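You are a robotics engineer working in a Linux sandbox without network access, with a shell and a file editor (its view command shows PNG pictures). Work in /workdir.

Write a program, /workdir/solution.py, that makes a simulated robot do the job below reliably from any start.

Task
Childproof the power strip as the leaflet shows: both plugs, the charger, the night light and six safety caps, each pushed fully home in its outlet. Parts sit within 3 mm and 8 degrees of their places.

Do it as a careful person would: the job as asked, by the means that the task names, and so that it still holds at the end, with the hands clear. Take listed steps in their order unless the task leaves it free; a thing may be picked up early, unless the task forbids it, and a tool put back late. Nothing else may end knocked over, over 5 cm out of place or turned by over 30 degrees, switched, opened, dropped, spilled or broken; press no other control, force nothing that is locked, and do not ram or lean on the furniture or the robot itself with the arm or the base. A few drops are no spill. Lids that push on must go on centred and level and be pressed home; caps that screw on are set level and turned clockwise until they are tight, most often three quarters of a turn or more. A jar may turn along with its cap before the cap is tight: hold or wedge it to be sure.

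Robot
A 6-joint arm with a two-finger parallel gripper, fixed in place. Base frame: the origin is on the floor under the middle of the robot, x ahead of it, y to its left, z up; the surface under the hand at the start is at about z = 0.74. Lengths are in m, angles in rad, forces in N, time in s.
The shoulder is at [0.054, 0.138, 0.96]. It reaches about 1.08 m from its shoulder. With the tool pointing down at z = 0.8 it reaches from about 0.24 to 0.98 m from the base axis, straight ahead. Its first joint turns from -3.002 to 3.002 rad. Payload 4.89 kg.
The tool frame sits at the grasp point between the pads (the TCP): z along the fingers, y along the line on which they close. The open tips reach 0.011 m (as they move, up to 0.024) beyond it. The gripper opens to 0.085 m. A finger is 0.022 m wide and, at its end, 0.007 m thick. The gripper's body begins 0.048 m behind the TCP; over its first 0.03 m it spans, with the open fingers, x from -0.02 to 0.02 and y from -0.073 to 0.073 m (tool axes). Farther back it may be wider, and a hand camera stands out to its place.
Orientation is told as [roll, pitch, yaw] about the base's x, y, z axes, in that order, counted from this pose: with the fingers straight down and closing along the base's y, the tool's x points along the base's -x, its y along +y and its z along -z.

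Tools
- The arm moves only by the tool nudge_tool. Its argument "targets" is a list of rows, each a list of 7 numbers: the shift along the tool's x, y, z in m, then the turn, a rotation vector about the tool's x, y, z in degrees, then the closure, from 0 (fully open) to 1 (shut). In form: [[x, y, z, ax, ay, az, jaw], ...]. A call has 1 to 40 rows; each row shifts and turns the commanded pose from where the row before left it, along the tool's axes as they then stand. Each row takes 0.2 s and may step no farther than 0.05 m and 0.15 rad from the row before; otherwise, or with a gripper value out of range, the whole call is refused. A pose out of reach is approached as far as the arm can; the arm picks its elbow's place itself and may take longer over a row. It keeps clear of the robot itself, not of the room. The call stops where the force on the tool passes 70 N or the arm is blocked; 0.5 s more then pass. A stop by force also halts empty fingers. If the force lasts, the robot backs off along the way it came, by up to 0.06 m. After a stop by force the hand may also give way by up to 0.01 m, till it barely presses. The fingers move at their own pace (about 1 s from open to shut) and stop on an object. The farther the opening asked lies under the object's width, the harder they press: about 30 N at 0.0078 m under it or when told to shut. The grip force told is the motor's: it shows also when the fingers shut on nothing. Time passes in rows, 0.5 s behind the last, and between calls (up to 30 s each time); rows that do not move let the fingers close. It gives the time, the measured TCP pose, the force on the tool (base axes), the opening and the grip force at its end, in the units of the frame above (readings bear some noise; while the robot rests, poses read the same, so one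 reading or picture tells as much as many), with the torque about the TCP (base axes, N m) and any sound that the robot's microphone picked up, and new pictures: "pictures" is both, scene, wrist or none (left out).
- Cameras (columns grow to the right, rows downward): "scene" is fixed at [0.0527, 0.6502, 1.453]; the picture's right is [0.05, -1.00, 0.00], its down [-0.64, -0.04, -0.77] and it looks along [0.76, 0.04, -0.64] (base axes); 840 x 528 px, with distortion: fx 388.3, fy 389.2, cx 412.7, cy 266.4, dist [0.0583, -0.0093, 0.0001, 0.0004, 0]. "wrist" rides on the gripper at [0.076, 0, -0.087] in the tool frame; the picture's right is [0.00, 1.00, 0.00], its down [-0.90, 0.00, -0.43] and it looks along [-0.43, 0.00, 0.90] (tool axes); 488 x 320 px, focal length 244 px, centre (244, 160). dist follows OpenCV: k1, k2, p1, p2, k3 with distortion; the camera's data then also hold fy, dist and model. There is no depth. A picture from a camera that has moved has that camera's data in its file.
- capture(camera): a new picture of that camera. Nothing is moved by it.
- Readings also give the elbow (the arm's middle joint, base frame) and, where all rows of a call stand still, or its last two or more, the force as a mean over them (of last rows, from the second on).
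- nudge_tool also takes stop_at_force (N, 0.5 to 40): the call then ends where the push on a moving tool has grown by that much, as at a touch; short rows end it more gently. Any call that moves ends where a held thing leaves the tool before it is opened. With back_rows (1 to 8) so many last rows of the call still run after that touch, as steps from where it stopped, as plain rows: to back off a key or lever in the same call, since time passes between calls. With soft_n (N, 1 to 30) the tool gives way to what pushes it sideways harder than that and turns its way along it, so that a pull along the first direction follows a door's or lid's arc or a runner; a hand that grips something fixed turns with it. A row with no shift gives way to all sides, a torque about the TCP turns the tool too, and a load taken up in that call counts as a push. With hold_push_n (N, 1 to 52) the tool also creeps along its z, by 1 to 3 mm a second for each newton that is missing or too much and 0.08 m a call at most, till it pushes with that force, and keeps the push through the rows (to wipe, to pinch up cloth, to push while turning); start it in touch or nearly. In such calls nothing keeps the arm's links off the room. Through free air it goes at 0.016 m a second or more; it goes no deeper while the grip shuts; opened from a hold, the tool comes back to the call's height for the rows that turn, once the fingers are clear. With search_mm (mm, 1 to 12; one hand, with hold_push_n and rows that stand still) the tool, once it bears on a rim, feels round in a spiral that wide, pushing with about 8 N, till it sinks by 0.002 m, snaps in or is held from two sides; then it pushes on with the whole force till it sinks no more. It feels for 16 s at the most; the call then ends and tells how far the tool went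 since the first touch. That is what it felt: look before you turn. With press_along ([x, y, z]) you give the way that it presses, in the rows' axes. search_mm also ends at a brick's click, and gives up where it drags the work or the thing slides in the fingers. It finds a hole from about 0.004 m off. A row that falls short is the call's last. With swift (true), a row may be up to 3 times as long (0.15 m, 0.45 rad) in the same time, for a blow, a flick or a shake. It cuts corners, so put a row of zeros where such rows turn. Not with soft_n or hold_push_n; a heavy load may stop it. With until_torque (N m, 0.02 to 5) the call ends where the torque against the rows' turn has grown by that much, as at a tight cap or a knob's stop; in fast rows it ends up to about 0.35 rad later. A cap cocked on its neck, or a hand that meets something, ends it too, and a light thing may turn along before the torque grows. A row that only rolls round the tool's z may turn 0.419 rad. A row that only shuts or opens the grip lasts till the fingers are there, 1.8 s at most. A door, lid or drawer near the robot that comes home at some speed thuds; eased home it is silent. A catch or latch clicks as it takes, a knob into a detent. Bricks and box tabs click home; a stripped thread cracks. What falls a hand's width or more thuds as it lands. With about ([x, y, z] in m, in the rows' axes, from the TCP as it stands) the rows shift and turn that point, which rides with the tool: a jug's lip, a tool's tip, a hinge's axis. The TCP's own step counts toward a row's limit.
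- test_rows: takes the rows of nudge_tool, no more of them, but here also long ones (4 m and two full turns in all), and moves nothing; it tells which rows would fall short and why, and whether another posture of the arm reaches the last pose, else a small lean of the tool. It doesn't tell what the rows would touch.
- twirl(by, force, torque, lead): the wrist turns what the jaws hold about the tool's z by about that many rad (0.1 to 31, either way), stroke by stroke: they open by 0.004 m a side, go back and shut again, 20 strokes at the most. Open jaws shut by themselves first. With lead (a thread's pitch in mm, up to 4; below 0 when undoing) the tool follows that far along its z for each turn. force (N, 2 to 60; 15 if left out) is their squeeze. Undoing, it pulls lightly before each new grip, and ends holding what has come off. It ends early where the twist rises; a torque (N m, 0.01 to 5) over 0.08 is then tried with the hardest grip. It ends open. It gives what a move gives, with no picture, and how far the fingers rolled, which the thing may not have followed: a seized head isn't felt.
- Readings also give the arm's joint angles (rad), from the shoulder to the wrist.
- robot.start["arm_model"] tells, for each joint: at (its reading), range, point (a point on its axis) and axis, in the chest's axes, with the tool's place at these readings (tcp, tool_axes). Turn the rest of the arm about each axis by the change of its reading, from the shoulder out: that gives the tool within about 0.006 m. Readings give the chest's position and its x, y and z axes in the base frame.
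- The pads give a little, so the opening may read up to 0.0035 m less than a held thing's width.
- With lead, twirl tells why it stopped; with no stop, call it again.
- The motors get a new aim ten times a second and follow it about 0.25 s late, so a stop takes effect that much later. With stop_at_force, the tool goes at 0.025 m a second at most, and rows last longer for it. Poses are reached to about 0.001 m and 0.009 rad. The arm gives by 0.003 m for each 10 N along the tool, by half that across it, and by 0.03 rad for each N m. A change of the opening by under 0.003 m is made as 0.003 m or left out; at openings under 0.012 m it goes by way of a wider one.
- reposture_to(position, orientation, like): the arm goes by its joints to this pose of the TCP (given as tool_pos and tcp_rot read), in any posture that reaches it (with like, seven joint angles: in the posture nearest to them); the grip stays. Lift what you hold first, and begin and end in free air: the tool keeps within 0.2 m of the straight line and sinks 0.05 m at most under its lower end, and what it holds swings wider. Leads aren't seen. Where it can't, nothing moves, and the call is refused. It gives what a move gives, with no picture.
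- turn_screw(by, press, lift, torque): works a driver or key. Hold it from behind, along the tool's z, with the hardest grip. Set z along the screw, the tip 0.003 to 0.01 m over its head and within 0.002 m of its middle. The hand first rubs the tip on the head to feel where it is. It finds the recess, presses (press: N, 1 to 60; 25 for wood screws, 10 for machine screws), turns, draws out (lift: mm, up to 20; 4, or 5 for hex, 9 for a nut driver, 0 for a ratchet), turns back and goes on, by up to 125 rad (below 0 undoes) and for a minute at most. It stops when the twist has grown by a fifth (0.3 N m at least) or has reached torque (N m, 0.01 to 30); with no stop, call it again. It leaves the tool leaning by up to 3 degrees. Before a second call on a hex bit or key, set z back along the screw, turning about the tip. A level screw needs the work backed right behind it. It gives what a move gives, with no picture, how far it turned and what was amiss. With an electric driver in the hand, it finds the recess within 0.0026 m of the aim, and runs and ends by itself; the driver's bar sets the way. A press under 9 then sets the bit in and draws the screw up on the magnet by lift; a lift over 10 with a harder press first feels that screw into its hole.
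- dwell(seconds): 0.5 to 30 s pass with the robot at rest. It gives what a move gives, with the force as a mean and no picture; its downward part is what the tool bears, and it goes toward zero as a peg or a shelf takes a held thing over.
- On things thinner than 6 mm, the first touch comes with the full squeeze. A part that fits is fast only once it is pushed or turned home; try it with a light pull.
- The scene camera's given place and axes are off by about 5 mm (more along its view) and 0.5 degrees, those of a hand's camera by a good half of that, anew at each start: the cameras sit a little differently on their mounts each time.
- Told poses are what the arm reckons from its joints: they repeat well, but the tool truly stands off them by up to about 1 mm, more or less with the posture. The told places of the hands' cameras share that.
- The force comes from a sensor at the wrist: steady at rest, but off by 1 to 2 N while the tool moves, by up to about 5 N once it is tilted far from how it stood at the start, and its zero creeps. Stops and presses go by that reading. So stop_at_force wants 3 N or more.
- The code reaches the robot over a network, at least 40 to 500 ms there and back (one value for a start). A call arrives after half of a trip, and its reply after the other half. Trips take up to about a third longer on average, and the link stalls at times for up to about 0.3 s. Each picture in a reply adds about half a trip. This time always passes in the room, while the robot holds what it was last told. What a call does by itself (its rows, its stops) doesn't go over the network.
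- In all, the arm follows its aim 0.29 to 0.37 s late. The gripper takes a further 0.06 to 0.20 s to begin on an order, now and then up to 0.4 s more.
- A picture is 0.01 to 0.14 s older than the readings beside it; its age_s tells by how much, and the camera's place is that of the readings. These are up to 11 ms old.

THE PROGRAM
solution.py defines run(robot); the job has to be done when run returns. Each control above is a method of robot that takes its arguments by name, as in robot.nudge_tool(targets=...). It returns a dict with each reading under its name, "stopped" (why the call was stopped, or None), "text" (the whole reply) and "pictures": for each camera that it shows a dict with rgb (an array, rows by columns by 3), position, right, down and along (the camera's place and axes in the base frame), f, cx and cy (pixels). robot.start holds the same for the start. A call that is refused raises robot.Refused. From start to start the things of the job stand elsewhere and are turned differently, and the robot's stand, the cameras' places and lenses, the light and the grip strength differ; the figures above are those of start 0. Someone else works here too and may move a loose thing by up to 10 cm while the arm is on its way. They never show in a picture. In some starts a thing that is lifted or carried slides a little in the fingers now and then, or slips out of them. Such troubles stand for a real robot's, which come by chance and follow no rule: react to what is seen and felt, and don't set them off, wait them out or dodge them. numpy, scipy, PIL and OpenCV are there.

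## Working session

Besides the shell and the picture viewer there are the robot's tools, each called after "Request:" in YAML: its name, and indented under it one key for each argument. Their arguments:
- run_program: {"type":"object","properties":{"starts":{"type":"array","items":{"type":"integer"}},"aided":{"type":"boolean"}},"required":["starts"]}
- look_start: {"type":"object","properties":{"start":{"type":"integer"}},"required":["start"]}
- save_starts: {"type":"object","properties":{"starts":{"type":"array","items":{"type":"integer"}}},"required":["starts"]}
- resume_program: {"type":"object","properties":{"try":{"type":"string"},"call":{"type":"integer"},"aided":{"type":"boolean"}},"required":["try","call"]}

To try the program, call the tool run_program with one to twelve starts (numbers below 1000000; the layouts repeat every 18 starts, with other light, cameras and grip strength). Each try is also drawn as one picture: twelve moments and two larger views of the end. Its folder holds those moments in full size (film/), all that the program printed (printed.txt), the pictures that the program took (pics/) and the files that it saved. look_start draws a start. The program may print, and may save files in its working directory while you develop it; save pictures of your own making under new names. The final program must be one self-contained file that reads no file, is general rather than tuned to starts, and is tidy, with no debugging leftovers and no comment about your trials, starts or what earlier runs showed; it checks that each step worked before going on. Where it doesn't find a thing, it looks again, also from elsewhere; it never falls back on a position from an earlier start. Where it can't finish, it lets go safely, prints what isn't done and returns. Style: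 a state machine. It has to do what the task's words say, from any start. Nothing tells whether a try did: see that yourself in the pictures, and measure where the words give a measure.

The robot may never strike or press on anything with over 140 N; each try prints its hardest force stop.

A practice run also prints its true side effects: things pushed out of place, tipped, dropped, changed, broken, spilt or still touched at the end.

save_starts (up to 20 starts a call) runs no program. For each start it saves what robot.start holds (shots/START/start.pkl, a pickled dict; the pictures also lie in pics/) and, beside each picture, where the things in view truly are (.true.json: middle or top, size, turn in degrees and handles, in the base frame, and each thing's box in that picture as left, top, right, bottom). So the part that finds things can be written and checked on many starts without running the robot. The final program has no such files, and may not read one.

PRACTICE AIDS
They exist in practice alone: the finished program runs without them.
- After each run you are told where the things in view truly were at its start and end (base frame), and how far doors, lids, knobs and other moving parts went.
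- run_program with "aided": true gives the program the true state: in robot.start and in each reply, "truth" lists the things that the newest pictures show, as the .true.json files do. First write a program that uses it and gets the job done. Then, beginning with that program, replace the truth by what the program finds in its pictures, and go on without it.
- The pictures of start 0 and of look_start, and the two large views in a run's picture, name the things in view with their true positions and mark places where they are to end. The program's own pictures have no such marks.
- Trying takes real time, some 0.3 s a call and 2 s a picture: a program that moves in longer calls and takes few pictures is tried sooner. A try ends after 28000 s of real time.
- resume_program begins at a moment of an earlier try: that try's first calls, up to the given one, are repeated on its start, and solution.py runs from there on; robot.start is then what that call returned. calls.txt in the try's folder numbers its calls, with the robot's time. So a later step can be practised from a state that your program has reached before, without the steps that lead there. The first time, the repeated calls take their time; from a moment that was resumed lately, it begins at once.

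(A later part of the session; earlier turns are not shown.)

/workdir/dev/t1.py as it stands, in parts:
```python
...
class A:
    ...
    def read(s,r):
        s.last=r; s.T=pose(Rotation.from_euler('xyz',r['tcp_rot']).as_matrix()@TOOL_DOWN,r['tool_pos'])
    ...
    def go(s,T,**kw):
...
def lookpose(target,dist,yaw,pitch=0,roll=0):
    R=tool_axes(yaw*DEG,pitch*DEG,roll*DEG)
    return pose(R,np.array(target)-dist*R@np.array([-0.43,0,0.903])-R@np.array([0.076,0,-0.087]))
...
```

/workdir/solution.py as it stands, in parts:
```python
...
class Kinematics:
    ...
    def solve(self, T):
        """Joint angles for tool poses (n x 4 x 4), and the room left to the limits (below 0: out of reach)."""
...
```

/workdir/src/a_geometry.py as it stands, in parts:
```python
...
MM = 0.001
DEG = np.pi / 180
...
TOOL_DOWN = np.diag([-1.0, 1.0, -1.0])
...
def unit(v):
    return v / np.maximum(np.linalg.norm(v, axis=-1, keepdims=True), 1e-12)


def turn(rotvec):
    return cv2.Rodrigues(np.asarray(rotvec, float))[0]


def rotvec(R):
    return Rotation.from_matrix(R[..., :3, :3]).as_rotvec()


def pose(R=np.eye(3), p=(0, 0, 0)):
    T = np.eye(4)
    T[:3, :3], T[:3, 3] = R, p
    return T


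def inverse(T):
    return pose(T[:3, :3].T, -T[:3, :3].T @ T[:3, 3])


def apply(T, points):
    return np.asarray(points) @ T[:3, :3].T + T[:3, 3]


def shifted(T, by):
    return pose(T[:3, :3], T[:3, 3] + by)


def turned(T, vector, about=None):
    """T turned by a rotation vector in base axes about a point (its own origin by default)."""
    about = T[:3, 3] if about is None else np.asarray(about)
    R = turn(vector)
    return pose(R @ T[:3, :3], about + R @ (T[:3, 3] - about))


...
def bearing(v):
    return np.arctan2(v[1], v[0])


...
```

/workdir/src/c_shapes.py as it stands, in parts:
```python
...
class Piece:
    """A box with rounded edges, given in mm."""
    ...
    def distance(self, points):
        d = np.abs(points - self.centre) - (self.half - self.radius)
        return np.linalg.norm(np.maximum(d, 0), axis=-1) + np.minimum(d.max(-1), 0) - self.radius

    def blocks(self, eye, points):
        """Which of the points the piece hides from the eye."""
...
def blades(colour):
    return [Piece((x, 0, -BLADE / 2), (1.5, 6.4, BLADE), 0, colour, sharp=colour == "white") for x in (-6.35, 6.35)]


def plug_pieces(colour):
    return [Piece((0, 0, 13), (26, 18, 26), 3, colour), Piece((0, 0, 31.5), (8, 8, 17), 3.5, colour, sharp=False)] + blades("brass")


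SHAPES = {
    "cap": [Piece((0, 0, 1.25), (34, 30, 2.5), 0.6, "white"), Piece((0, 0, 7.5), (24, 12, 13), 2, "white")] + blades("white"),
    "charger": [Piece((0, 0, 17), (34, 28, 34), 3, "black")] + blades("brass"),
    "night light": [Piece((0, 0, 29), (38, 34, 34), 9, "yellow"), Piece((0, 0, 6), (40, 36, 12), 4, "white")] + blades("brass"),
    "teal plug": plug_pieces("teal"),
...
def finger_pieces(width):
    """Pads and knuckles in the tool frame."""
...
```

View /tmp/a.png

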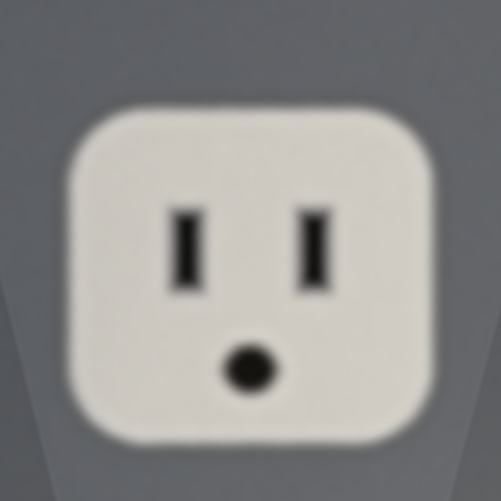

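```bash
cd /workdir; cat > src/d_view.py <<'E'


# ---------------------------------------------------------------------------------------------- pictures

def soft(x):
    return np.clip(0.5 + x, 0, 1)


def disc(radius):
    return cv2.getStructuringElement(cv2.MORPH_ELLIPSE, (2 * radius + 1, 2 * radius + 1))


def sample(image, pixels, outside=None):
    pixels = np.asarray(pixels, np.float32)
    border = cv2.BORDER_REPLICATE if outside is None else cv2.BORDER_CONSTANT
    return cv2.remap(image, pixels[..., 0], pixels[..., 1], cv2.INTER_LINEAR, borderMode=border, borderValue=outside or 0)


def paint(mask, pixels, value=1):
    hull = cv2.convexHull(np.clip(pixels * 8, -3e4, 3e4).astype(np.int32))
    cv2.fillConvexPoly(mask, hull, value, cv2.LINE_8, 3)


@dataclass
class Mount:
    """What is learnt about a camera: its error on its mount and its colour cast."""
    error: np.ndarray = field(default_factory=lambda: np.eye(4))
    gain: np.ndarray = field(default_factory=lambda: np.ones(3, np.float32))


class View:
    """A picture with its camera; for the hand camera also the tool's pose and opening."""

    def __init__(self, picture, mount, tool=None, width=None):
        self.raw, self.mount, self.tool, self.width = np.asarray(picture["rgb"]), mount, tool, width
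        axes = np.array([picture["right"], picture["down"], picture["along"]]).T
        self.told = pose(Rotation.from_matrix(axes).as_matrix(), picture["position"])
        self.focal = np.array([picture["f"], picture.get("fy", picture["f"])])
        self.centre = np.array([picture["cx"], picture["cy"]]) - 0.5
        self.lens = np.asarray(picture.get("dist", (0, 0)))[:2]
        self.shape = self.raw.shape[:2]
        self.refresh()

    def refresh(self):
        self.pose = self.told @ self.mount.error
        self.eye = self.pose[:3, 3]
        self.rgb = self.raw.astype(np.float32) * self.mount.gain
        self.maps = None

    def project(self, points, camera=None):
        camera = self.pose if camera is None else camera
        c = (np.asarray(points) - camera[:3, 3]) @ camera[:3, :3]
        n = c[..., :2] / np.maximum(c[..., 2:], 1e-3)
        r2 = np.minimum(np.sum(n * n, -1, keepdims=True), 2.5)
        return n * (1 + self.lens[0] * r2 + self.lens[1] * r2 * r2) * self.focal + self.centre

    def rays(self, pixels):
        seen = n = (np.asarray(pixels, float) - self.centre) / self.focal
        for _ in range(4):
            r2 = np.sum(n * n, -1, keepdims=True)
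            n = seen / (1 + self.lens[0] * r2 + self.lens[1] * r2 * r2)
        return unit(np.concatenate([n, np.ones_like(n[..., :1])], -1) @ self.pose[:3, :3].T)

    def at_height(self, pixels, z):
        d = self.rays(pixels)
        return self.eye + d * (z - self.eye[2]) / np.minimum(d[..., 2:], -1e-3)

    def scale(self, point):
        """Pixels for each metre at this point."""
        return self.focal[0] / max((point - self.eye) @ self.pose[:3, 2], 1e-3)

    def contains(self, pixels, margin=0):
        return np.all((pixels >= margin) & (pixels <= np.array(self.shape[::-1]) - 1 - margin), -1)

    def cover(self, pieces, T, grow=0):
        """The pixels that these pieces take up."""
        mask = np.zeros(self.shape, np.uint8)
        for piece in pieces:
            points = apply(T, piece.skin)
            depth = (points - self.eye) @ self.pose[:3, 2]
            near = depth < 0.01
            if near.all():
                continue
            if near.any():
                s = ((depth[~near, None] - 0.01) / (depth[~near, None] - depth[near]))[..., None]
                cut = points[~near, None] * (1 - s) + points[near] * s
                points = np.vstack([points[~near], cut.reshape(-1, 3)])
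            paint(mask, self.project(points))
        return (cv2.dilate(mask, disc(grow)) if grow else mask) > 0

    def colour(self, name):
        """For each pixel, from 0 to 1, how well it has the named colour."""
        if self.maps is None:
            rgb = cv2.GaussianBlur(self.rgb, (0, 0), 0.7)
            red, green, blue = np.moveaxis(np.log(rgb + 6), -1, 0)
            a, b, light = red - green, green - blue, rgb.mean(2)
            wood = soft((a + b - 0.36) / 0.1) * soft((0.48 - a) / 0.1) * soft((0.72 - b) / 0.1) * soft((a - 0.05) / 0.1)
            wood *= soft((b - 0.12) / 0.1)
            small = cv2.resize(np.dstack([wood * light, wood]), None, fx=0.125, fy=0.125, interpolation=cv2.INTER_AREA)
            near, far = (cv2.GaussianBlur(small, (0, 0), s) for s in (3, 15))
            level = near + 0.05 * far + np.float32([1e-3 * np.median(light), 1e-3])
            level = light / cv2.resize(level[..., 0] / level[..., 1], self.shape[::-1])
            plain = soft((0.33 - a - b) / 0.1) * soft((0.25 - np.abs(a)) / 0.1) * soft((0.28 - np.abs(b)) / 0.1)
            yellow = soft((b - 0.78) / 0.2)
            self.maps = {
                "wood": wood * soft((level - 0.3) / 0.1), "plain": plain, "light": light, "level": level,
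                "white": plain * soft((level - 0.66) / 0.15),
                "black": np.maximum(plain * soft((0.85 - level) / 0.15), soft((0.4 - level) / 0.1) * soft((0.45 - np.abs(a)) / 0.1)),
                "yellow": yellow * soft((0.36 - a) / 0.1), "brass": soft((b - 0.66) / 0.2),
                "teal": soft((-a - 0.35) / 0.3) * soft((b + 0.2) / 0.1),
                "blue": soft((-a - 0.25) / 0.2) * soft((-b - 0.22) / 0.1),
                "pink": soft((a - b - 0.4) / 0.3) * soft((0.02 - b) / 0.1),
                "red": soft((a - 0.7) / 0.2) * soft((b + 0.1) / 0.1),
                "hand": self.cover(finger_pieces(self.width), self.tool, 3) if self.tool is not None else np.zeros(self.shape, bool)}
        return self.maps[name]


def plane_grid(frame, u_range, v_range, step):
    """Points on the frame's xy plane; rows run along v and columns along u."""
    u, v = np.meshgrid(np.arange(u_range[0], u_range[1] + step / 2, step), np.arange(v_range[0], v_range[1] + step / 2, step))
    return apply(frame, np.stack([u, v, 0 * u], -1))


def peak(score):
    """Column, row (between pixels) and height of a score map's highest point."""
    _, best, _, (x, y) = cv2.minMaxLoc(score)
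    if not (0 < x < score.shape[1] - 1 and 0 < y < score.shape[0] - 1):
        return np.array([x, y], float), 0.0
    offset = [(a - c) / (2 * (a - 2 * b + c) - 1e-9) for a, b, c in (score[y, x - 1:x + 2], score[y - 1:y + 2, x])]
    return np.array([x, y]) + offset, best


# -------------------------------------------------------------------------------------------- the strip
# Its frame lies on its top: x (u) points along it to the switch and y (v) across it to the back row.

STRIP_HEIGHT = 0.032
STRIP_BODY = Piece((18, 0, -16), (324, 120, 32), 3)
STRIP_SWITCH = Piece((161, 0, 2), (22, 30, 6))
STRIP_TABS = [Piece((u, 0, -29), (24, 24, 6)) for u in (-154, 190)]
OUTLETS = {(row, column): np.array([(column - 2) * 0.056, v, 0.0])
           for row, v in (("front", -0.029), ("back", 0.029)) for column in range(5)}
FACE = Piece((0, -2.6, 0), (36.3, 33.5, 16), 8)
HOLES = [Piece((-6.35, 0, 0), (2.6, 7.7, 2)), Piece((6.35, 0, 0), (2.6, 7.7, 2)), Piece((0, -11.9, 0), (4.7, 4.7, 4.7), 2.35)]


def outlet_pattern(points, pixel):
    """The brightness of an empty outlet at these points of its own frame."""
    face = soft(-FACE.distance(points) / pixel)
    hole = np.max([soft(-h.distance(points) / pixel) for h in HOLES], 0)
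    return (0.48 + 0.52 * face - 0.9 * hole).astype(np.float32)


def find_strip(view, top, around=(0.4, 0.0), span=1.0):
    """The strip's frame from one picture, by its ten white faces and its red switch; None if it isn't there."""
    step = 0.004
    grid = plane_grid(pose(p=(*around[:2], top)), (-span, span), (-span, span), step)
    pixels = view.project(grid)
    bright = np.log(view.colour("light") + 10).astype(np.float32)
    flat = sample(bright, pixels)
    plain = sample(view.colour("plain"), pixels, 0.0)
    local = plane_grid(np.eye(4), (-0.152, 0.152), (-0.152, 0.152), step)
    best = (0.5, None)
    for yaw in np.arange(0, 180, 3) * DEG:
        p = local @ turn(Z * yaw)
        body = ((np.abs(p[..., 0]) < 0.14) & (np.abs(p[..., 1]) < 0.056)).astype(np.float32)
        cell = np.stack([(p[..., 0] + 0.028) % 0.056 - 0.028, np.abs(p[..., 1]) - 0.029 - 0.0026, p[..., 2]], -1)
        pattern = soft(-FACE.distance(cell) / step).astype(np.float32)
        pattern = (pattern - (pattern * body).sum() / body.sum()) * body
        mean, square, share = (cv2.filter2D(image, -1, body / body.sum()) for image in (flat, flat * flat, plain))
        score = cv2.filter2D(flat, -1, pattern / np.sqrt((pattern ** 2).sum() * body.sum()))
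        score *= soft((share - 0.7) / 0.3) / np.sqrt(np.maximum(square - mean * mean, 0) + 0.01)
        (x, y), height = peak(score)
        if height > best[0]:
            best = (height, pose(turn(Z * yaw), grid[0, 0] + step * np.array([x, y, 0])))
    if best[1] is None:
        return None
    ends = [turned(best[1], Z * a) for a in (0, np.pi)]
    red = [sample(view.colour("red"), view.project(plane_grid(T, (0.14, 0.185), (-0.025, 0.025), 0.002)), 0.0).mean() for T in ends]
    if max(red) < 0.03:
        return None
    frame = ends[int(np.argmax(red))]
    return shifted(frame, 0.0026 * frame[:3, 1])


def find_outlet(view, strip, place, reach):
    """Where the picture shows this outlet's middle, and how like an empty outlet it looks there (to 1)."""
    frame, step = strip @ pose(p=place), 0.0005
    inner = plane_grid(np.eye(4), (-0.022, 0.022), (-0.0235, 0.0185), step)
    own = view.project(apply(frame, inner[::6, ::6]))
    if not view.contains(own, 2).all() or sample(view.colour("hand").astype(np.float32), own).any():
        return None, 0.0
    pixels = view.project(plane_grid(frame, (-0.022 - reach, 0.022 + reach), (-0.0235 - reach, 0.0185 + reach), step))
    pattern = cv2.GaussianBlur(outlet_pattern(inner, step), (0, 0), 0.7 / view.scale(frame[:3, 3]) / step)
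    shift, score = peak(cv2.matchTemplate(sample(view.rgb.mean(2), pixels), pattern, cv2.TM_CCOEFF_NORMED))
    return view.project(apply(frame, [*(shift * step - reach), 0])), score


def outlet_sightings(views, strip, reach):
    found = [(view, place, *find_outlet(view, strip, place, reach)) for view in views for place in OUTLETS.values()]
    return [(view, place, pixel) for view, place, pixel, score in found if score > 0.8]


def calibrate(views, strip, mount):
    """Fit the strip's frame and the hand camera's mount to the outlets seen; gives the frame and the misfit in pixels."""
    misfit = np.inf
    for reach in (0.02, 0.004):
        seen = outlet_sightings(views, strip, reach)
        if len(seen) < 6:
            return strip, np.inf

        def unpack(x, start=strip):
            return pose(turn(x[3:6]), x[:3]), shifted(turned(start, Z * x[9]), x[6:9])

        def residual(x, seen=seen):
            error, frame = unpack(x)
            off = [view.project(apply(frame, place), view.told @ error) - pixel for view, place, pixel in seen]
            return np.r_[np.ravel(off), x[:3] / 0.005, x[3:6] / 0.006]

        first = np.r_[mount.error[:3, 3], rotvec(mount.error), np.zeros(4)]
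        fit = least_squares(residual, first, loss="soft_l1", f_scale=0.7, x_scale=0.001)
        mount.error, strip = unpack(fit.x)
        misfit = np.sqrt(np.mean(fit.fun[:-6] ** 2))
        for view in views:
            view.refresh()
    return strip, misfit


def balance_white(views, strip, mount):
    """Take the camera's colour cast from the outlets' faces."""
    spots = apply(strip, [place + [u, 0.008, 0] for place in OUTLETS.values() for u in (-0.012, 0, 0.012)])
    colours = []
    for view in views:
        pixels = view.project(spots)
        colours += list(sample(view.raw, pixels[None])[0][view.contains(pixels, 2)])
    red, green, blue = np.median(np.array(colours) / np.mean(colours, 1, keepdims=True).clip(1), 0)
    mount.gain = np.float32([1.02 / red, 1.005 / green, 0.975 / blue])
E
cat > src/e_fit.py <<'E'


# ------------------------------------------------------------------------------------ fitting a part

def outline(view, pieces, T, spacing=2.5):
    """Points on the part's visible outline, their outward normals in the picture and their pieces' numbers."""
    eye = apply(inverse(T), view.eye)
    points, normals, owners = [], [], []
    for number, piece in enumerate(pieces):
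        if not piece.sharp:
            continue
        pixels = view.project(apply(T, piece.core))
        hull = cv2.convexHull(pixels.astype(np.float32), returnPoints=False)[:, 0]
        a, b = piece.core[hull], piece.core[np.roll(hull, -1)]
        out = unit(np.cross(a - eye, b - eye))
        out *= np.sign(np.sum(out * (a - piece.centre), 1, keepdims=True))
        counts = (np.linalg.norm(pixels[hull] - pixels[np.roll(hull, -1)], axis=1) / spacing).astype(int)
        side = np.repeat(np.arange(len(hull)), counts)
        s = np.concatenate([(np.arange(n) + 0.5) / max(n, 1) for n in counts])[:, None]
        p, n = a[side] * (1 - s) + b[side] * s, out[side]
        if piece.radius > 0.002:
            p, n = np.vstack([p, a]), np.vstack([n, unit(out + np.roll(out, 1, 0))])
        p = p + piece.radius * n
        seen = np.ones(len(p), bool)
        for other in pieces:
            if other is not piece:
                seen &= ~other.blocks(eye, p) & (other.distance(p) > -0.0002)
        points.append(p[seen])
        normals.append(n[seen])
        owners.append(np.full(seen.sum(), number))
    points, normals, owners = np.vstack(points), np.vstack(normals), np.concatenate(owners)
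    world = apply(T, points)
    pixels = view.project(world)
    normals = unit(view.project(apply(T, points + 0.0002 * normals)) - pixels)
    seen = view.contains(pixels, 4)
    if view.tool is not None:
        to_tool = inverse(view.tool)
        for piece in finger_pieces(view.width):
            seen &= ~piece.blocks(apply(to_tool, view.eye), apply(to_tool, world))
    return points[seen], normals[seen], owners[seen]


def find_edges(view, pieces, T, reach):
    """Outline points with the pixels where the picture shows them, and which of them were found."""
    points, normals, owners = outline(view, pieces, T)
    pixels = view.project(apply(T, points))
    if len(points) == 0:
        return points, normals, pixels, np.zeros(0, bool)
    offsets = np.arange(-2 * reach - 6, 2 * reach + 7) / 2
    lines = pixels[:, None] + offsets[:, None] * normals[:, None]
    rgb = sample(view.rgb, lines)
    own = np.zeros(lines.shape[:2], np.float32)
    free = np.ones(len(points), bool)
    for number in set(owners):
        rows, colour = owners == number, pieces[number].colour
        own[rows] = sample(view.colour(colour), lines[rows])
        beyond = apply(inverse(T), view.eye + 2 * view.rays(pixels[rows] + 1.5 * normals[rows]))
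        for other in pieces:
            if other.colour == colour and other is not pieces[number]:
                free[rows] &= ~other.blocks(apply(inverse(T), view.eye), beyond)
    if view.tool is not None and pieces[0].colour == "black":
        free &= sample(view.colour("hand").astype(np.float32), pixels[None])[0] < 0.5
    step = np.linalg.norm(rgb[:, 8:-4] - rgb[:, 4:-8], axis=2)
    leaves = np.maximum(own[:, 2:-10], own[:, 4:-8]) - np.minimum(own[:, 10:-2], own[:, 12:])
    score = step * np.clip(leaves, 0, 1) * np.exp(-0.5 * (offsets[6:-6] / reach) ** 2)
    best, rows = score.argmax(1), np.arange(len(points))
    near = best[:, None] + 6 + np.arange(-4, 5)
    profile = rgb[rows[:, None], near]
    contrast = profile[:, :2].mean(1) - profile[:, -2:].mean(1)
    inside = np.einsum("ijk,ik->ij", profile - profile[:, -2:].mean(1, keepdims=True), contrast)
    inside = np.clip(inside / np.maximum(np.sum(contrast ** 2, 1, keepdims=True), 1), 0, 1)
    offset = offsets[best + 6] + 0.5 * (inside.sum(1) - 4.5)
    found = score[rows, best] > 10
    return points[free], normals[free], (pixels + offset[:, None] * normals)[free], found[free]


def stiffness(axes, shift, spin):
    """A prior on a pose: how far it may shift along, and turn about, the three axes (columns)."""
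    K = np.zeros((6, 6))
    K[:3, :3], K[3:, 3:] = (axes / shift).T, (axes / spin).T
    return K


def refine(views, pieces, T, prior, K, reaches=(6, 4, 2, 2)):
    """Pull the pose onto the edges in the pictures; also gives the share of the outline that then fits."""
    middle, share = pieces[0].centre, 0.0
    for reach in reaches:
        edges = [find_edges(view, pieces, T, reach) for view in views]
        for _ in range(3):
            pivot = apply(T, middle)
            rows, errors = [], []
            for view, (points, normals, pixels, found) in zip(views, edges):
                world, n = apply(T, points[found]), normals[found]
                c = (world - view.eye) @ view.pose[:3, :3]
                slope = np.c_[n, -np.sum(n * c[:, :2], 1) / c[:, 2]] * view.focal[0] / c[:, 2:] @ view.pose[:3, :3].T
                rows.append(np.c_[slope, np.cross(world - pivot, slope)])
                errors.append(np.sum(n * (pixels[found] - view.project(world)), 1))
            J, e = np.vstack(rows), np.concatenate(errors)
            w = 0.7 / np.sqrt(1 + (e / (0.3 * reach)) ** 2)
            back = np.r_[apply(prior, middle) - pivot, rotvec(prior[:3, :3] @ T[:3, :3].T)]
            move = np.linalg.lstsq(np.vstack([J * w[:, None], K]), np.r_[e * w, K @ back], rcond=None)[0]
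            T = shifted(turned(T, move[3:], pivot), move[:3])
        share = np.sum(np.exp(-0.5 * (e / 0.9) ** 2)) / max(sum(len(found) for *_, found in edges), 12)
    return T, share


class Patch:
    """The part of a picture round a point, for comparing a part's silhouette with the colours there."""

    def __init__(self, view, pieces, point, unknown):
        self.view, self.pieces = view, pieces
        half = int(min(0.05 * view.scale(point), 130))
        self.corner = np.round(view.project(point)).astype(int) - half
        rows, columns = np.mgrid[:2 * half, :2 * half]
        pixels = np.dstack([columns, rows]) + self.corner
        known = sample((~(unknown | view.colour("hand"))).astype(np.float32), pixels, 0.0)
        self.colours = list(dict.fromkeys(piece.colour for piece in pieces))
        self.gain = [known * (2 * sample(view.colour(c), pixels) - (0.6 if c == "brass" else 1)) for c in self.colours]
        self.area = (0.03 * view.scale(point)) ** 2

    def match(self, T):
        """Pixels of the right colour under the silhouette less those of a wrong one, as a share of a part's usual area."""
        mask = np.zeros(self.gain[0].shape, np.uint8)
        for piece in sorted(self.pieces, key=lambda p: -np.linalg.norm(apply(T, p.centre) - self.view.eye)):
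            paint(mask, self.view.project(apply(T, piece.skin)) - self.corner, 1 + self.colours.index(piece.colour))
        return sum(gain[mask == 1 + i].sum() * (3 if c == "brass" else 1)
                   for i, (c, gain) in enumerate(zip(self.colours, self.gain))) / self.area
E
cat > dev/lib.py <<'E'
import glob, pickle, sys, time, json, os
for _f in sorted(glob.glob('/workdir/src/[a-y]_*.py')): exec(compile(open(_f).read(),_f,'exec'))
np.set_printoptions(precision=4,suppress=True,linewidth=200)
def tool_of(r): return pose(Rotation.from_euler('xyz',r['tcp_rot']).as_matrix()@TOOL_DOWN,r['tool_pos'])
def S(s): return pickle.load(open(f'/workdir/shots/{s}/start.pkl','rb'))
def draw(view,pieces,T,half=50,sc=4):
    c=np.round(view.project(apply(T,pieces[0].centre))).astype(int)
    im=cv2.copyMakeBorder(view.raw,400,400,400,400,0); c=np.clip(c,-300,700)
    im=im[c[1]+400-half:c[1]+400+half,c[0]+400-half:c[0]+400+half]
    im=cv2.resize(im,None,fx=sc,fy=sc,interpolation=cv2.INTER_CUBIC)
    allp=[Piece(p.centre/MM,p.half*2/MM,p.radius/MM,p.colour) for p in pieces]
    P,n,o=outline(view,allp,T)
    for q in view.project(apply(T,P)):
        q=(q-c+half+.5)*sc-.5; cv2.circle(im,tuple(np.round(q).astype(int).tolist()),1,(255,0,0),-1)
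    return im
def sheet(ims,cols,out='/tmp/a.png'):
    ims=list(ims)
    while len(ims)%cols: ims.append(np.zeros_like(ims[0]))
    cv2.imwrite(out,np.vstack([np.hstack(ims[i:i+cols]) for i in range(0,len(ims),cols)])[...,::-1])
E
cat > dev/t2.py <<'E'
exec(open('/workdir/dev/lib.py').read())
for s in list(range(18))+[18,20,25,39]:
    d=S(s); t=time.time()
    v=View(d['pictures']['scene'],Mount()); T=find_strip(v,.772)
    print(s,None if T is None else (T[:2,3].round(3),round(bearing(T[:3,0])/DEG)),round(time.time()-t,1))
log=pickle.load(open('/workdir/runs/005_start11/log.pkl','rb'))
m=Mount(); views=[View(r['pictures']['wrist'],m,tool_of(r),r['grip_width']) for r in log[:10]]
T=find_strip(views[0],.772,(.67,.41),.3); print(T[:3,3])
T,mis=calibrate(views,T,m); print(T[:3,3],bearing(T[:3,0]),mis,m.error[:3,3],rotvec(m.error))
print([[round(find_outlet(v,T,p,.004)[1],2) for p in OUTLETS.values()] for v in views[:3]])
balance_white(views,T,m); print(m.gain)
pickle.dump((m.error,m.gain,T),open('/tmp/cal11.pkl','wb'))
E
python3 dev/t2.py
```

```text
0 (array([0.738, 0.486]), -45) 2.9
1 (array([0.624, 0.449]), -45) 2.9
2 (array([0.735, 0.486]), -45) 2.7
3 (array([0.797, 0.401]), -45) 2.7
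4 (array([0.808, 0.411]), -45) 2.8
5 (array([0.632, 0.446]), -45) 2.8
6 (array([0.672, 0.492]), -45) 2.7
7 (array([0.735, 0.342]), -45) 2.7
8 (array([0.741, 0.476]), -45) 2.8
9 (array([0.75 , 0.495]), -45) 2.8
10 (array([0.702, 0.381]), -45) 2.9
11 (array([0.654, 0.422]), -45) 2.9
12 (array([0.662, 0.484]), -45) 2.8
13 (array([0.774, 0.445]), -45) 2.9
14 (array([0.738, 0.335]), -45) 2.9
15 (array([0.639, 0.449]), -45) 2.8
16 (array([0.668, 0.485]), -45) 2.8
17 (array([0.7  , 0.285]), -45) 2.8
18 (array([0.72 , 0.457]), -45) 2.9
20 (array([0.726, 0.486]), -45) 2.8
25 (array([0.732, 0.346]), -45) 2.8
39 (array([0.802, 0.407]), -45) 2.8
[0.6707 0.4089 0.772 ]
[0.6665 0.409  0.7728] -0.7813009802774047 0.2650871951085387 [ 0.0014 -0.0023  0.0076] [0.0012 0.0022 0.0005]
[[0.99, 0.99, 0.99, 0.99, 0.99, 0.99, 0.99, 0.98, 0.99, 0.99], [0.0, 0.99, 0.99, 0.99, 0.99, 0.0, 0.0, 0.0, 0.99, 0.0], [0.98, 0.98, 0.99, 0.0, 0.0, 0.98, 0.98, 0.97, 0.97, 0.0]]
[0.9947 0.9985 1.0073]
```

```bash
cd /workdir; sed -n '1,/^def run/p' dev/t1.py | head -n -1 > dev/armA.py; cat > dev/t3.py <<'E'
def run(robot):
    a=A(robot); log={}
    strip=find_strip(View(robot.start['pictures']['scene'],Mount()),.772); c=strip[:3,3]; u=strip[:3,0]
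    def shots(name,target,opts,n=99):
        log[name]=[]
        for (d,yaw,pit,rol,off) in opts:
            T=lookpose(target+u*off,d,yaw,pit,rol)
            if a.kin.solve(T)[1][0]<0 or T[2,3]<.80 or len(log[name])>=n: continue
            a.go(shifted(a.cmd,Z*max(0,.9-a.cmd[2,3]))) if a.kin.solve(shifted(a.cmd,Z*max(0,.9-a.cmd[2,3])))[1][0]>0 else 0
            r=a.go(T,pictures='wrist'); r.pop('truth',0); log[name].append(r)
            if r['stopped']: print(name,r['stopped']); return
        print(name,len(log[name]))
    shots('cal',c,[(.3,45,0,0,0),(.2,45,25,0,0),(.2,45,-25,0,0),(.22,130,10,0,0),(.22,-40,10,0,0),(.2,45,15,30,0),(.2,45,15,-30,0)])
    seen=set()
    for t in robot.start['truth']:
        key=(t['name'],t['tilt'])
        if key in seen: continue
        seen.add(key); p=np.array(t['centre']); az=bearing(p)/DEG
        if t['name']=='safety cap' or 'plug' in t['name'] or t['name'] in('phone charger','night light'):
            shots(f"{t['name']} {t['tilt']}",p,[(.175,az+y,pi,ro,0) for y,pi,ro in[(0,25,0),(0,0,0),(0,-25,0),(60,-20,0),(-60,-20,0),(-120,-20,0),(120,-20,0),(0,0,35),(0,0,-35),(30,-35,0),(-30,-35,0),(-90,20,30),(90,20,-30),(-150,60,0),(150,60,0)]],9)
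    log['truth']=robot.start['truth']
    pickle.dump(log,open('log.pkl','wb'))
E
cat src/[a-e]_*.py dev/armA.py dev/t3.py > solution.py
```

```text
(no output)
```

Request:
run_program:
  starts: [7]
  aided: true

```text
start 7: the program ran to its end; ended at 264 s after 110 calls; force stops 0; side effects: none; picture: runs/006_start7/film.png
truly, at the start (base frame, m): safety cap middle [0.431, 0.414, 0.755], turned -135.0 degrees; safety cap middle [0.55, 0.358, 0.755], turned -40.0 degrees; safety cap middle [0.596, 0.281, 0.755], turned 38.0 degrees; safety cap middle [0.39, 0.341, 0.755], turned 17.0 degrees; safety cap middle [0.557, 0.798, 0.754], turned 90.0 degrees; safety cap middle [0.348, 0.406, 0.755], turned -141.0 degrees; phone charger middle [0.904, 0.116, 0.754], turned -5.0 degrees; night light middle [0.854, -0.017, 0.758], turned -31.0 degrees; baby monitor plug middle [0.595, 0.63, 0.749], turned -153.0 degrees; sound machine plug middle [1.007, 0.145, 0.749], turned 57.0 degrees
truly, at the end (base frame, m): safety cap middle [0.431, 0.414, 0.755], turned -135.0 degrees; safety cap middle [0.55, 0.358, 0.755], turned -40.0 degrees; safety cap middle [0.596, 0.281, 0.755], turned 38.0 degrees; safety cap middle [0.39, 0.341, 0.755], turned 17.0 degrees; safety cap middle [0.557, 0.798, 0.754], turned 90.0 degrees; safety cap middle [0.348, 0.406, 0.755], turned -141.0 degrees; phone charger middle [0.904, 0.116, 0.754], turned -5.0 degrees; night light middle [0.854, -0.017, 0.758], turned -31.0 degrees; baby monitor plug middle [0.595, 0.63, 0.749], turned -153.0 degrees; sound machine plug middle [1.007, 0.145, 0.749], turned 57.0 degrees; sound machine cord middle [1.13, 0.157, 0.743]; sound machine middle [1.189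, 0.267, 0.773], turned -33.0 degrees; leaflet middle [0.906, 0.532, 0.873], turned -44.0 degrees
cal 7
safety cap 0 9
safety cap 129 7
phone charger 90 9
night light 90 9
baby monitor plug 90 9
sound machine plug 90 7
```

```bash
cd /workdir; ls runs src dev; cat > dev/t4.py <<'E'
exec(open('/workdir/dev/lib.py').read())
log=pickle.load(open('/workdir/runs/006_start7/log.pkl','rb'))
m=Mount(); mk=lambda rs:[View(r['pictures']['wrist'],m,tool_of(r),r['grip_width']) for r in rs]
views=mk(log['cal'])
strip=find_strip(views[0],.772,(.735,.342),.3)
strip,mis=calibrate(views,strip,m); balance_white(views,strip,m); print(strip[:3,3],bearing(strip[:3,0]),mis,m.error[:3,3],rotvec(m.error),m.gain)
KIND={'safety cap':'cap','phone charger':'charger','night light':'night light','baby monitor plug':'teal plug','sound machine plug':'pink plug'}
def true_pose(t,sign=1):
    R=turn(Z*t['yaw']*DEG)@turn(X*sign*t['tilt']*DEG)
    return pose(R,np.array(t['centre'])-R@np.array([0,0,t['size'][2]/2-.016]))
data={}; seen=set(); ims=[]
for t in log['truth']:
    key=f"{t['name']} {t['tilt']}"
    if key in seen or key not in log: continue
    seen.add(key); vs=mk(log[key]); P=SHAPES[KIND[t['name']]]
    best=None
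    for sg in (1,-1):
        T0=true_pose(t,sg); T,sh=refine(vs,P,T0,T0,stiffness(np.eye(3),.01,.3))
        if best is None or sh>best[1]: best=(T,sh,T0,sg)
    T,sh,T0,sg=best
    print(key,sg,round(sh,2),(T[:3,3]-T0[:3,3])*1e3,rotvec(T@inverse(T0))/DEG)
    data[key]=(KIND[t['name']],vs,T)
    ims+=[draw(v,P,T,45,3) for v in vs[:7]]
if __name__=='__main__': sheet(ims,7)
E
python3 dev/t4.py
```

```text
dev:
armA.py
ba0.py
ba1.py
col.py
crop.py
hand.py
lib.py
mont.py
plate.py
t1.py
t2.py
t3.py

runs:
002_start11
003_start11
005_start11
006_start7

src:
a_geometry.py
b_kin.py
c_shapes.py
d_view.py
e_fit.py
[0.7365 0.3389 0.7733] -0.7841362119640596 0.16221653947798098 [ 0.0002  0.0008 -0.0044] [ 0.0037 -0.0013 -0.0008] [1.011  0.9953 0.9929]
safety cap 0 1 0.82 [0.0371 1.1877 1.2371] [-0.3556  1.2138 -0.1781]
safety cap 129 -1 0.8 [-1.1816  1.0939  1.1967] [-0.0899 -0.5544  0.1915]
phone charger 90 1 0.58 [-0.2897  0.8231  0.6414] [ 1.5514 -1.2537  1.5015]
night light 90 1 0.73 [-0.6602  0.4572  2.0781] [ 2.8242 -0.9193  0.8267]
baby monitor plug 90 1 0.82 [-0.3315  1.8453  1.0078] [0.3666 0.5527 0.6957]
sound machine plug 90 1 0.78 [0.3369 0.9227 1.1524] [-2.3291  0.3942  0.0185]
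```

View /tmp/a.png

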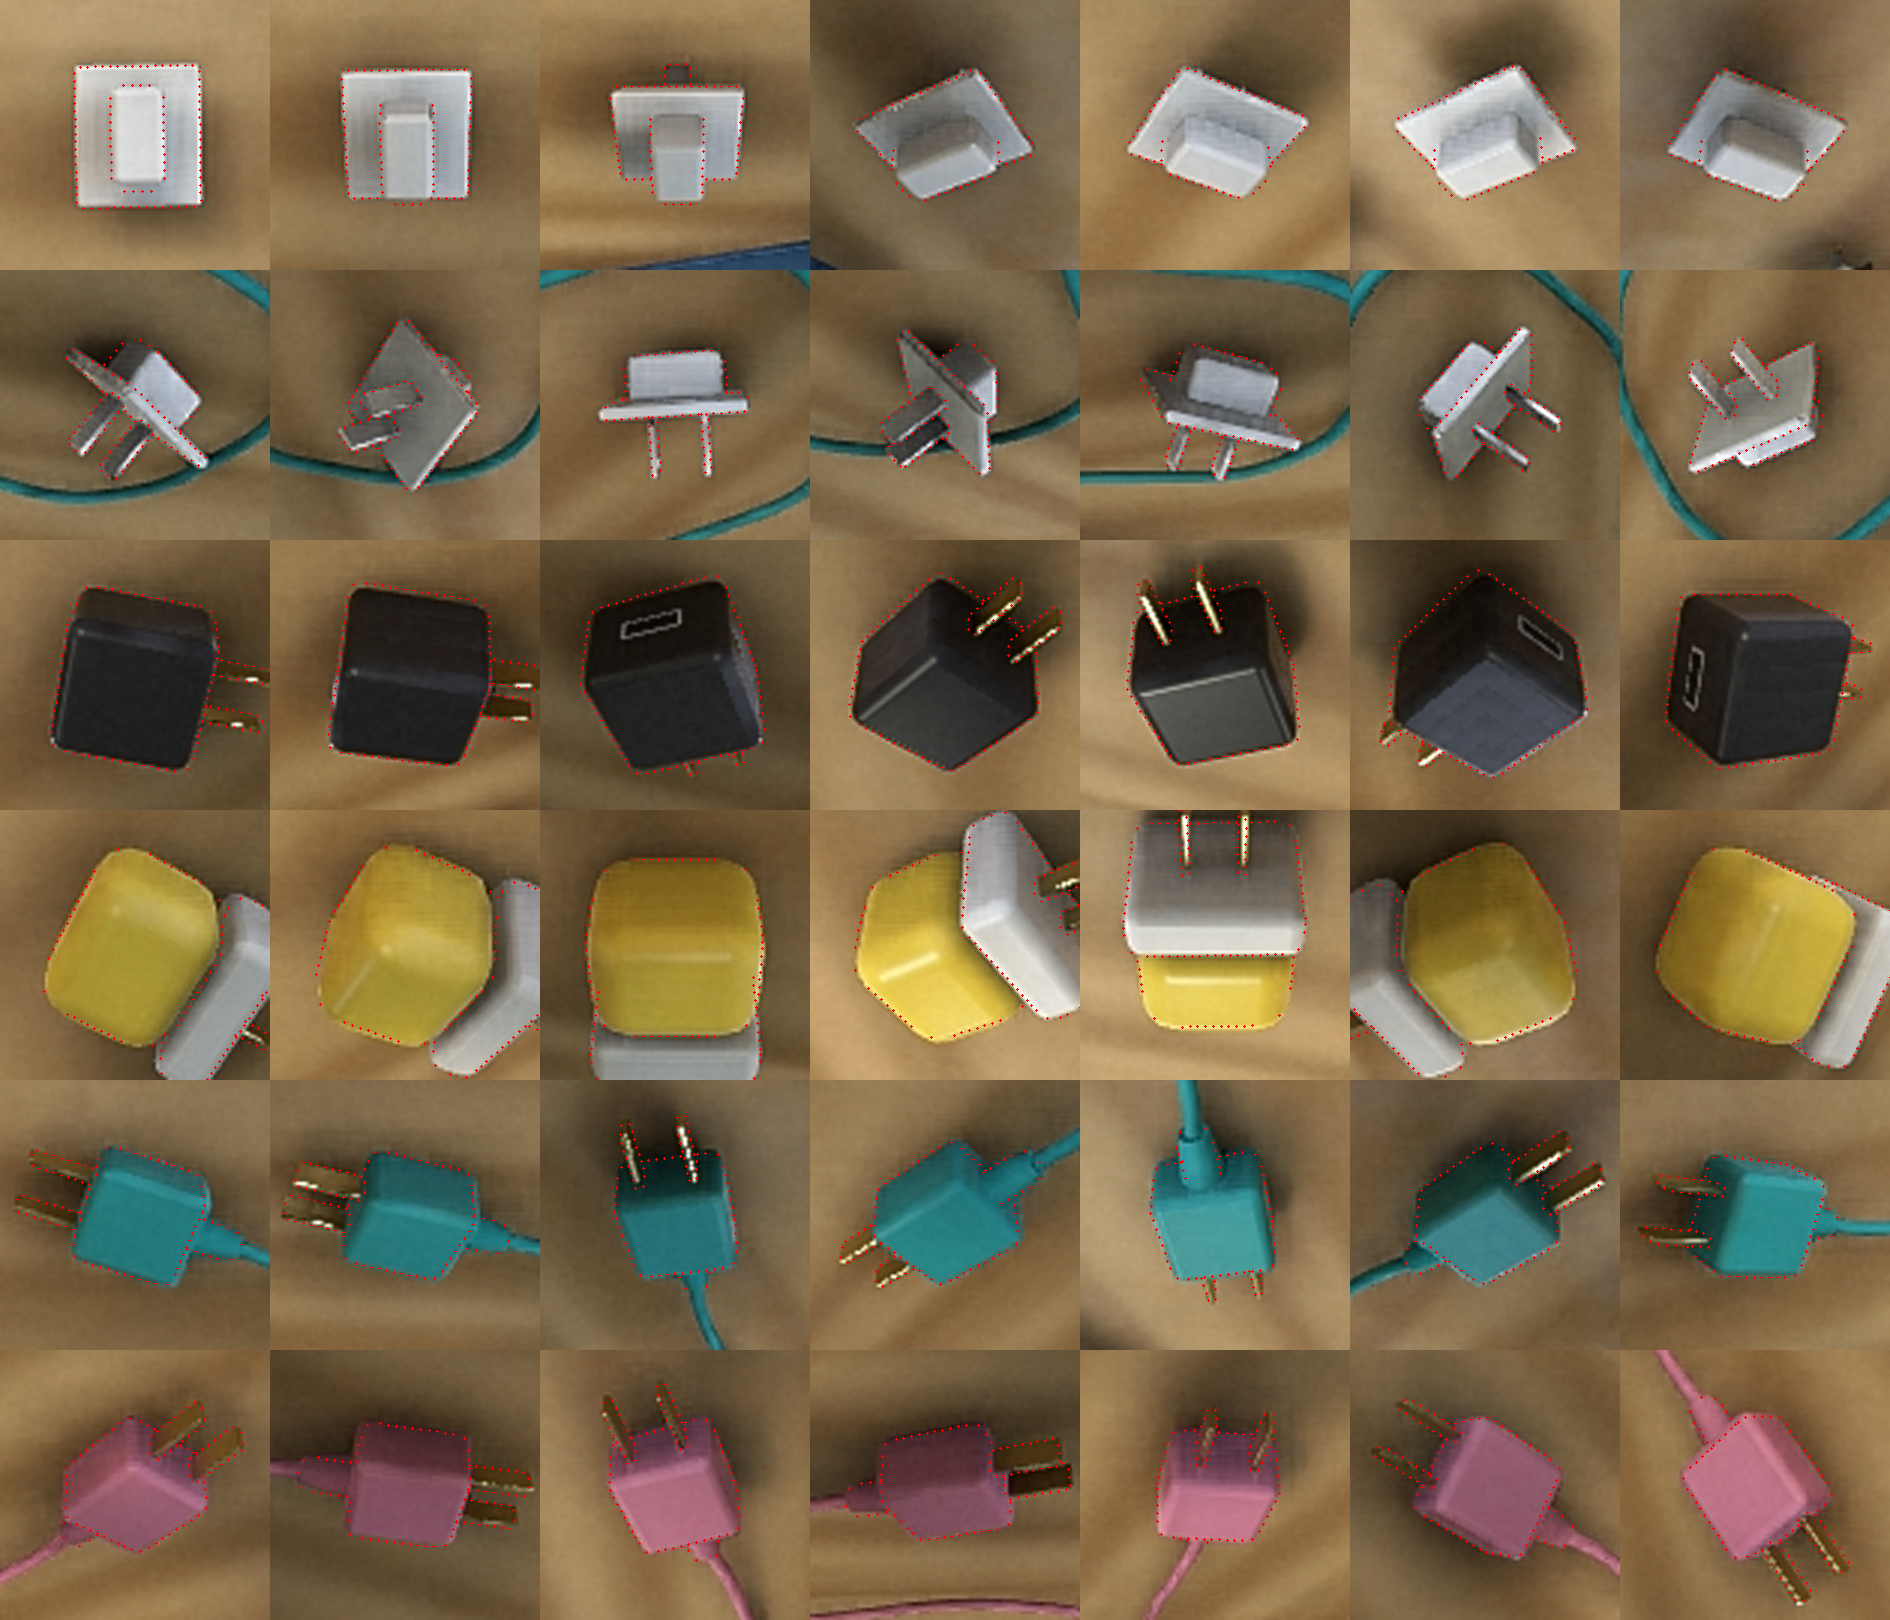

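```bash
cd /workdir; cat > dev/dims.py <<'E'
__name__='x'
exec(open('/workdir/dev/t4.py').read())
def mk_cap(p): return [Piece((0,0,p[2]/2),(p[0],p[1],p[2]),p[3],'white'),Piece((0,0,(p[6]+1)/2),(p[4],p[5],p[6]-1),p[7],'white')]+[Piece((x,0,-p[10]/2),(p[8],p[9],p[10]),0,'white') for x in(-6.35,6.35)]
def mk_ch(p): return [Piece((0,0,p[2]/2),p[:3],p[3],'black')]+blades('brass')
def mk_nl(p): return [Piece((0,0,p[4]-p[2]/2),p[:3],p[3],'yellow'),Piece((0,0,p[7]/2),p[5:8],p[8],'white')]+blades('brass')
def mk_pl(c): return lambda p:[Piece((0,0,p[2]/2),p[:3],p[3],c)]+plug_pieces(c)[1:]
jobs=[(['safety cap 0','safety cap 129'],mk_cap,[34,30,2.5,.6,23,11.5,14,2,1.5,6.4,16]),(['phone charger 90'],mk_ch,[34,28,34,3]),(['night light 90'],mk_nl,[38,34,34,9,46,40,36,12,4]),(['baby monitor plug 90'],mk_pl('teal'),[26,18,26,3]),(['sound machine plug 90'],mk_pl('pink'),[26,18,26,3])]
from scipy.spatial import cKDTree
for keys,make,p in jobs:
    p=np.array(p,float); p0=p.copy(); Ts=[data[k][2] for k in keys]
    for it in range(3):
        P=make(p); obs=[]
        for j,k in enumerate(keys):
            for v in data[k][1]:
                pts,n,pix,f=find_edges(v,P,Ts[j],2); obs.append((j,v,pix[f],n[f]))
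        def un(x): return [shifted(turned(T,x[len(p)+6*j+3:len(p)+6*j+6]*.02),x[len(p)+6*j:len(p)+6*j+3]*MM) for j,T in enumerate(Ts)]
        def res(x):
            P=make(np.maximum(x[:len(p)],.01)); TT=un(x); out=[]
            for j,v,pix,n in obs:
                q,nn,o=outline(v,P,TT[j],.5); q=v.project(apply(TT[j],q))
                i=cKDTree(np.c_[q,nn*4]).query(np.c_[pix,n*4])[1]; e=np.sum((pix-q[i])*nn[i],1)
                w=1/np.sqrt(1+(e/1)**2); sft=np.linalg.lstsq(np.vstack([nn[i]*w[:,None],np.eye(2)]),np.r_[e*w,0,0],rcond=None)[0]
                out.append(e-nn[i]@sft); out.append(sft*2)
            return np.r_[np.concatenate(out),(x[:len(p)]-p0)*.3]
        def jac(x):
            r=res(x); return np.array([(res(x+.1*e)-r)/.1 for e in np.eye(len(x))]).T
        s=least_squares(res,np.r_[p,np.zeros(6*len(keys))],jac,loss='soft_l1',f_scale=.4,max_nfev=4)
        Ts=un(s.x); p=s.x[:len(p)]
    print(keys,p.round(2),np.median(abs(s.fun)).round(2),[((T[:3,3]*1e3).round(1),T[2,:3].round(3)) for T in Ts])
E
python3 dev/dims.py | tail -5
```

```text
['safety cap 0', 'safety cap 129'] [33.83 30.19  2.78  1.29 21.99 12.34 13.78  2.29  1.3   6.24 15.94] 0.17 [(array([431.2, 415.2, 757.3]), array([ 0.003, -0.001,  1.   ])), (array([554.9, 799.1, 754.7]), array([ 0.007, -0.771, -0.636]))]
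['phone charger 90'] [32.96 27.24 32.97  3.02] 0.15 [(array([904.6, 125.1, 755. ]), array([-0.001,  1.   , -0.009]))]
['night light 90'] [38.07 36.31 31.87  9.4  46.21 40.15 36.23 14.24  4.49] 0.15 [(array([861.8,  -3.2, 759. ]), array([-0.002,  1.   , -0.003]))]
['baby monitor plug 90'] [25.61 18.17 27.98  3.14] 0.11 [(array([600.5, 620.6, 749.8]), array([-0.003,  1.   ,  0.006]))]
['sound machine plug 90'] [26.02 17.53 28.15  3.66] 0.19 [(array([996.6, 152.8, 750.3]), array([-0.007,  1.   ,  0.005]))]
```

```bash
cd /workdir; python3 - <<'E'
s=open('src/e_fit.py').read()
s=s.replace("profile = rgb[rows[:, None], near]\n","profile = 255 * (rgb[rows[:, None], near] / 255) ** GAMMA\n").replace("np.sum(contrast ** 2, 1, keepdims=True), 1)","np.sum(contrast ** 2, 1, keepdims=True), 0.01)")
s=s.replace("def outline(","GAMMA = 2.2\n\n\ndef outline(",1)
open('src/e_fit.py','w').write(s)
s=open('src/c_shapes.py').read()
s=s.replace('Piece((0, 0, 13), (26, 18, 26), 3, colour), Piece((0, 0, 31.5), (8, 8, 17), 3.5','Piece((0, 0, 14), (26, 18, 28), 3, colour), Piece((0, 0, 32.5), (8, 8, 15), 3.5')
s=s.replace('Piece((0, 0, 1.25), (34, 30, 2.5), 0.6, "white"), Piece((0, 0, 7.5), (24, 12, 13), 2,','Piece((0, 0, 1.3), (34, 30, 2.6), 1, "white"), Piece((0, 0, 7.5), (22, 12, 13), 2,')
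s=s.replace('Piece((0, 0, 29), (38, 34, 34), 9, "yellow"), Piece((0, 0, 6), (40, 36, 12), 4,','Piece((0, 0, 30), (38, 36, 32), 9, "yellow"), Piece((0, 0, 7), (40, 36, 14), 4,')
open('src/c_shapes.py','w').write(s)
E
sed -i 's/\[34,30,2.5,.6,23,11.5,14,2,1.5,6.4,16\]/[34,30,2.6,1,22,12,14,2,1.5,6.4,16]/; s/\[38,34,34,9,46,40,36,12,4\]/[38,36,32,9,46,40,36,14,4]/; s/\[26,18,26,3\]/[26,18,28,3]/g' dev/dims.py; python3 dev/dims.py
```

```text
[0.7365 0.3389 0.7733] -0.7841362119640596 0.16221653947798098 [ 0.0002  0.0008 -0.0044] [ 0.0037 -0.0013 -0.0008] [1.011  0.9953 0.9929]
safety cap 0 1 0.84 [0.0295 1.1618 1.2385] [-0.2261  1.0238 -0.2653]
safety cap 129 -1 0.82 [-1.1323  1.1157  1.1676] [-0.0014 -0.5888  0.1436]
phone charger 90 1 0.63 [-0.1556  0.7815  0.7026] [ 1.15   -0.9348  0.988 ]
night light 90 1 0.87 [-0.0414  0.7475  0.8679] [ 0.1044 -0.0322 -0.0574]
baby monitor plug 90 1 0.91 [-0.0813  1.2975  0.8339] [ 0.2712 -0.0815  0.2862]
sound machine plug 90 1 0.82 [-0.189   1.2436  1.4709] [-1.8881  2.7952  0.5373]
['safety cap 0', 'safety cap 129'] [33.64 30.    2.78  1.39 21.64 12.13 13.59  2.05  1.    6.34 15.95] 0.19 [(array([431.2, 415.3, 757.3]), array([ 0.004, -0.004,  1.   ])), (array([555. , 799.1, 754.6]), array([ 0.007, -0.771, -0.637]))]
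['phone charger 90'] [33.16 27.4  33.14  3.05] 0.16 [(array([904.6, 125.2, 755. ]), array([ 0.   ,  1.   , -0.008]))]
['night light 90'] [37.98 36.1  31.82  9.25 46.02 40.02 35.9  13.97  4.28] 0.14 [(array([861.6,  -3.4, 759. ]), array([-0.002,  1.   , -0.004]))]
['baby monitor plug 90'] [25.58 17.92 27.86  2.79] 0.14 [(array([600.4, 620.7, 749.7]), array([-0.011,  1.   ,  0.008]))]
['sound machine plug 90'] [25.89 17.39 28.02  3.61] 0.2 [(array([996.6, 152.8, 750.3]), array([-0.007,  1.   ,  0.005]))]
```

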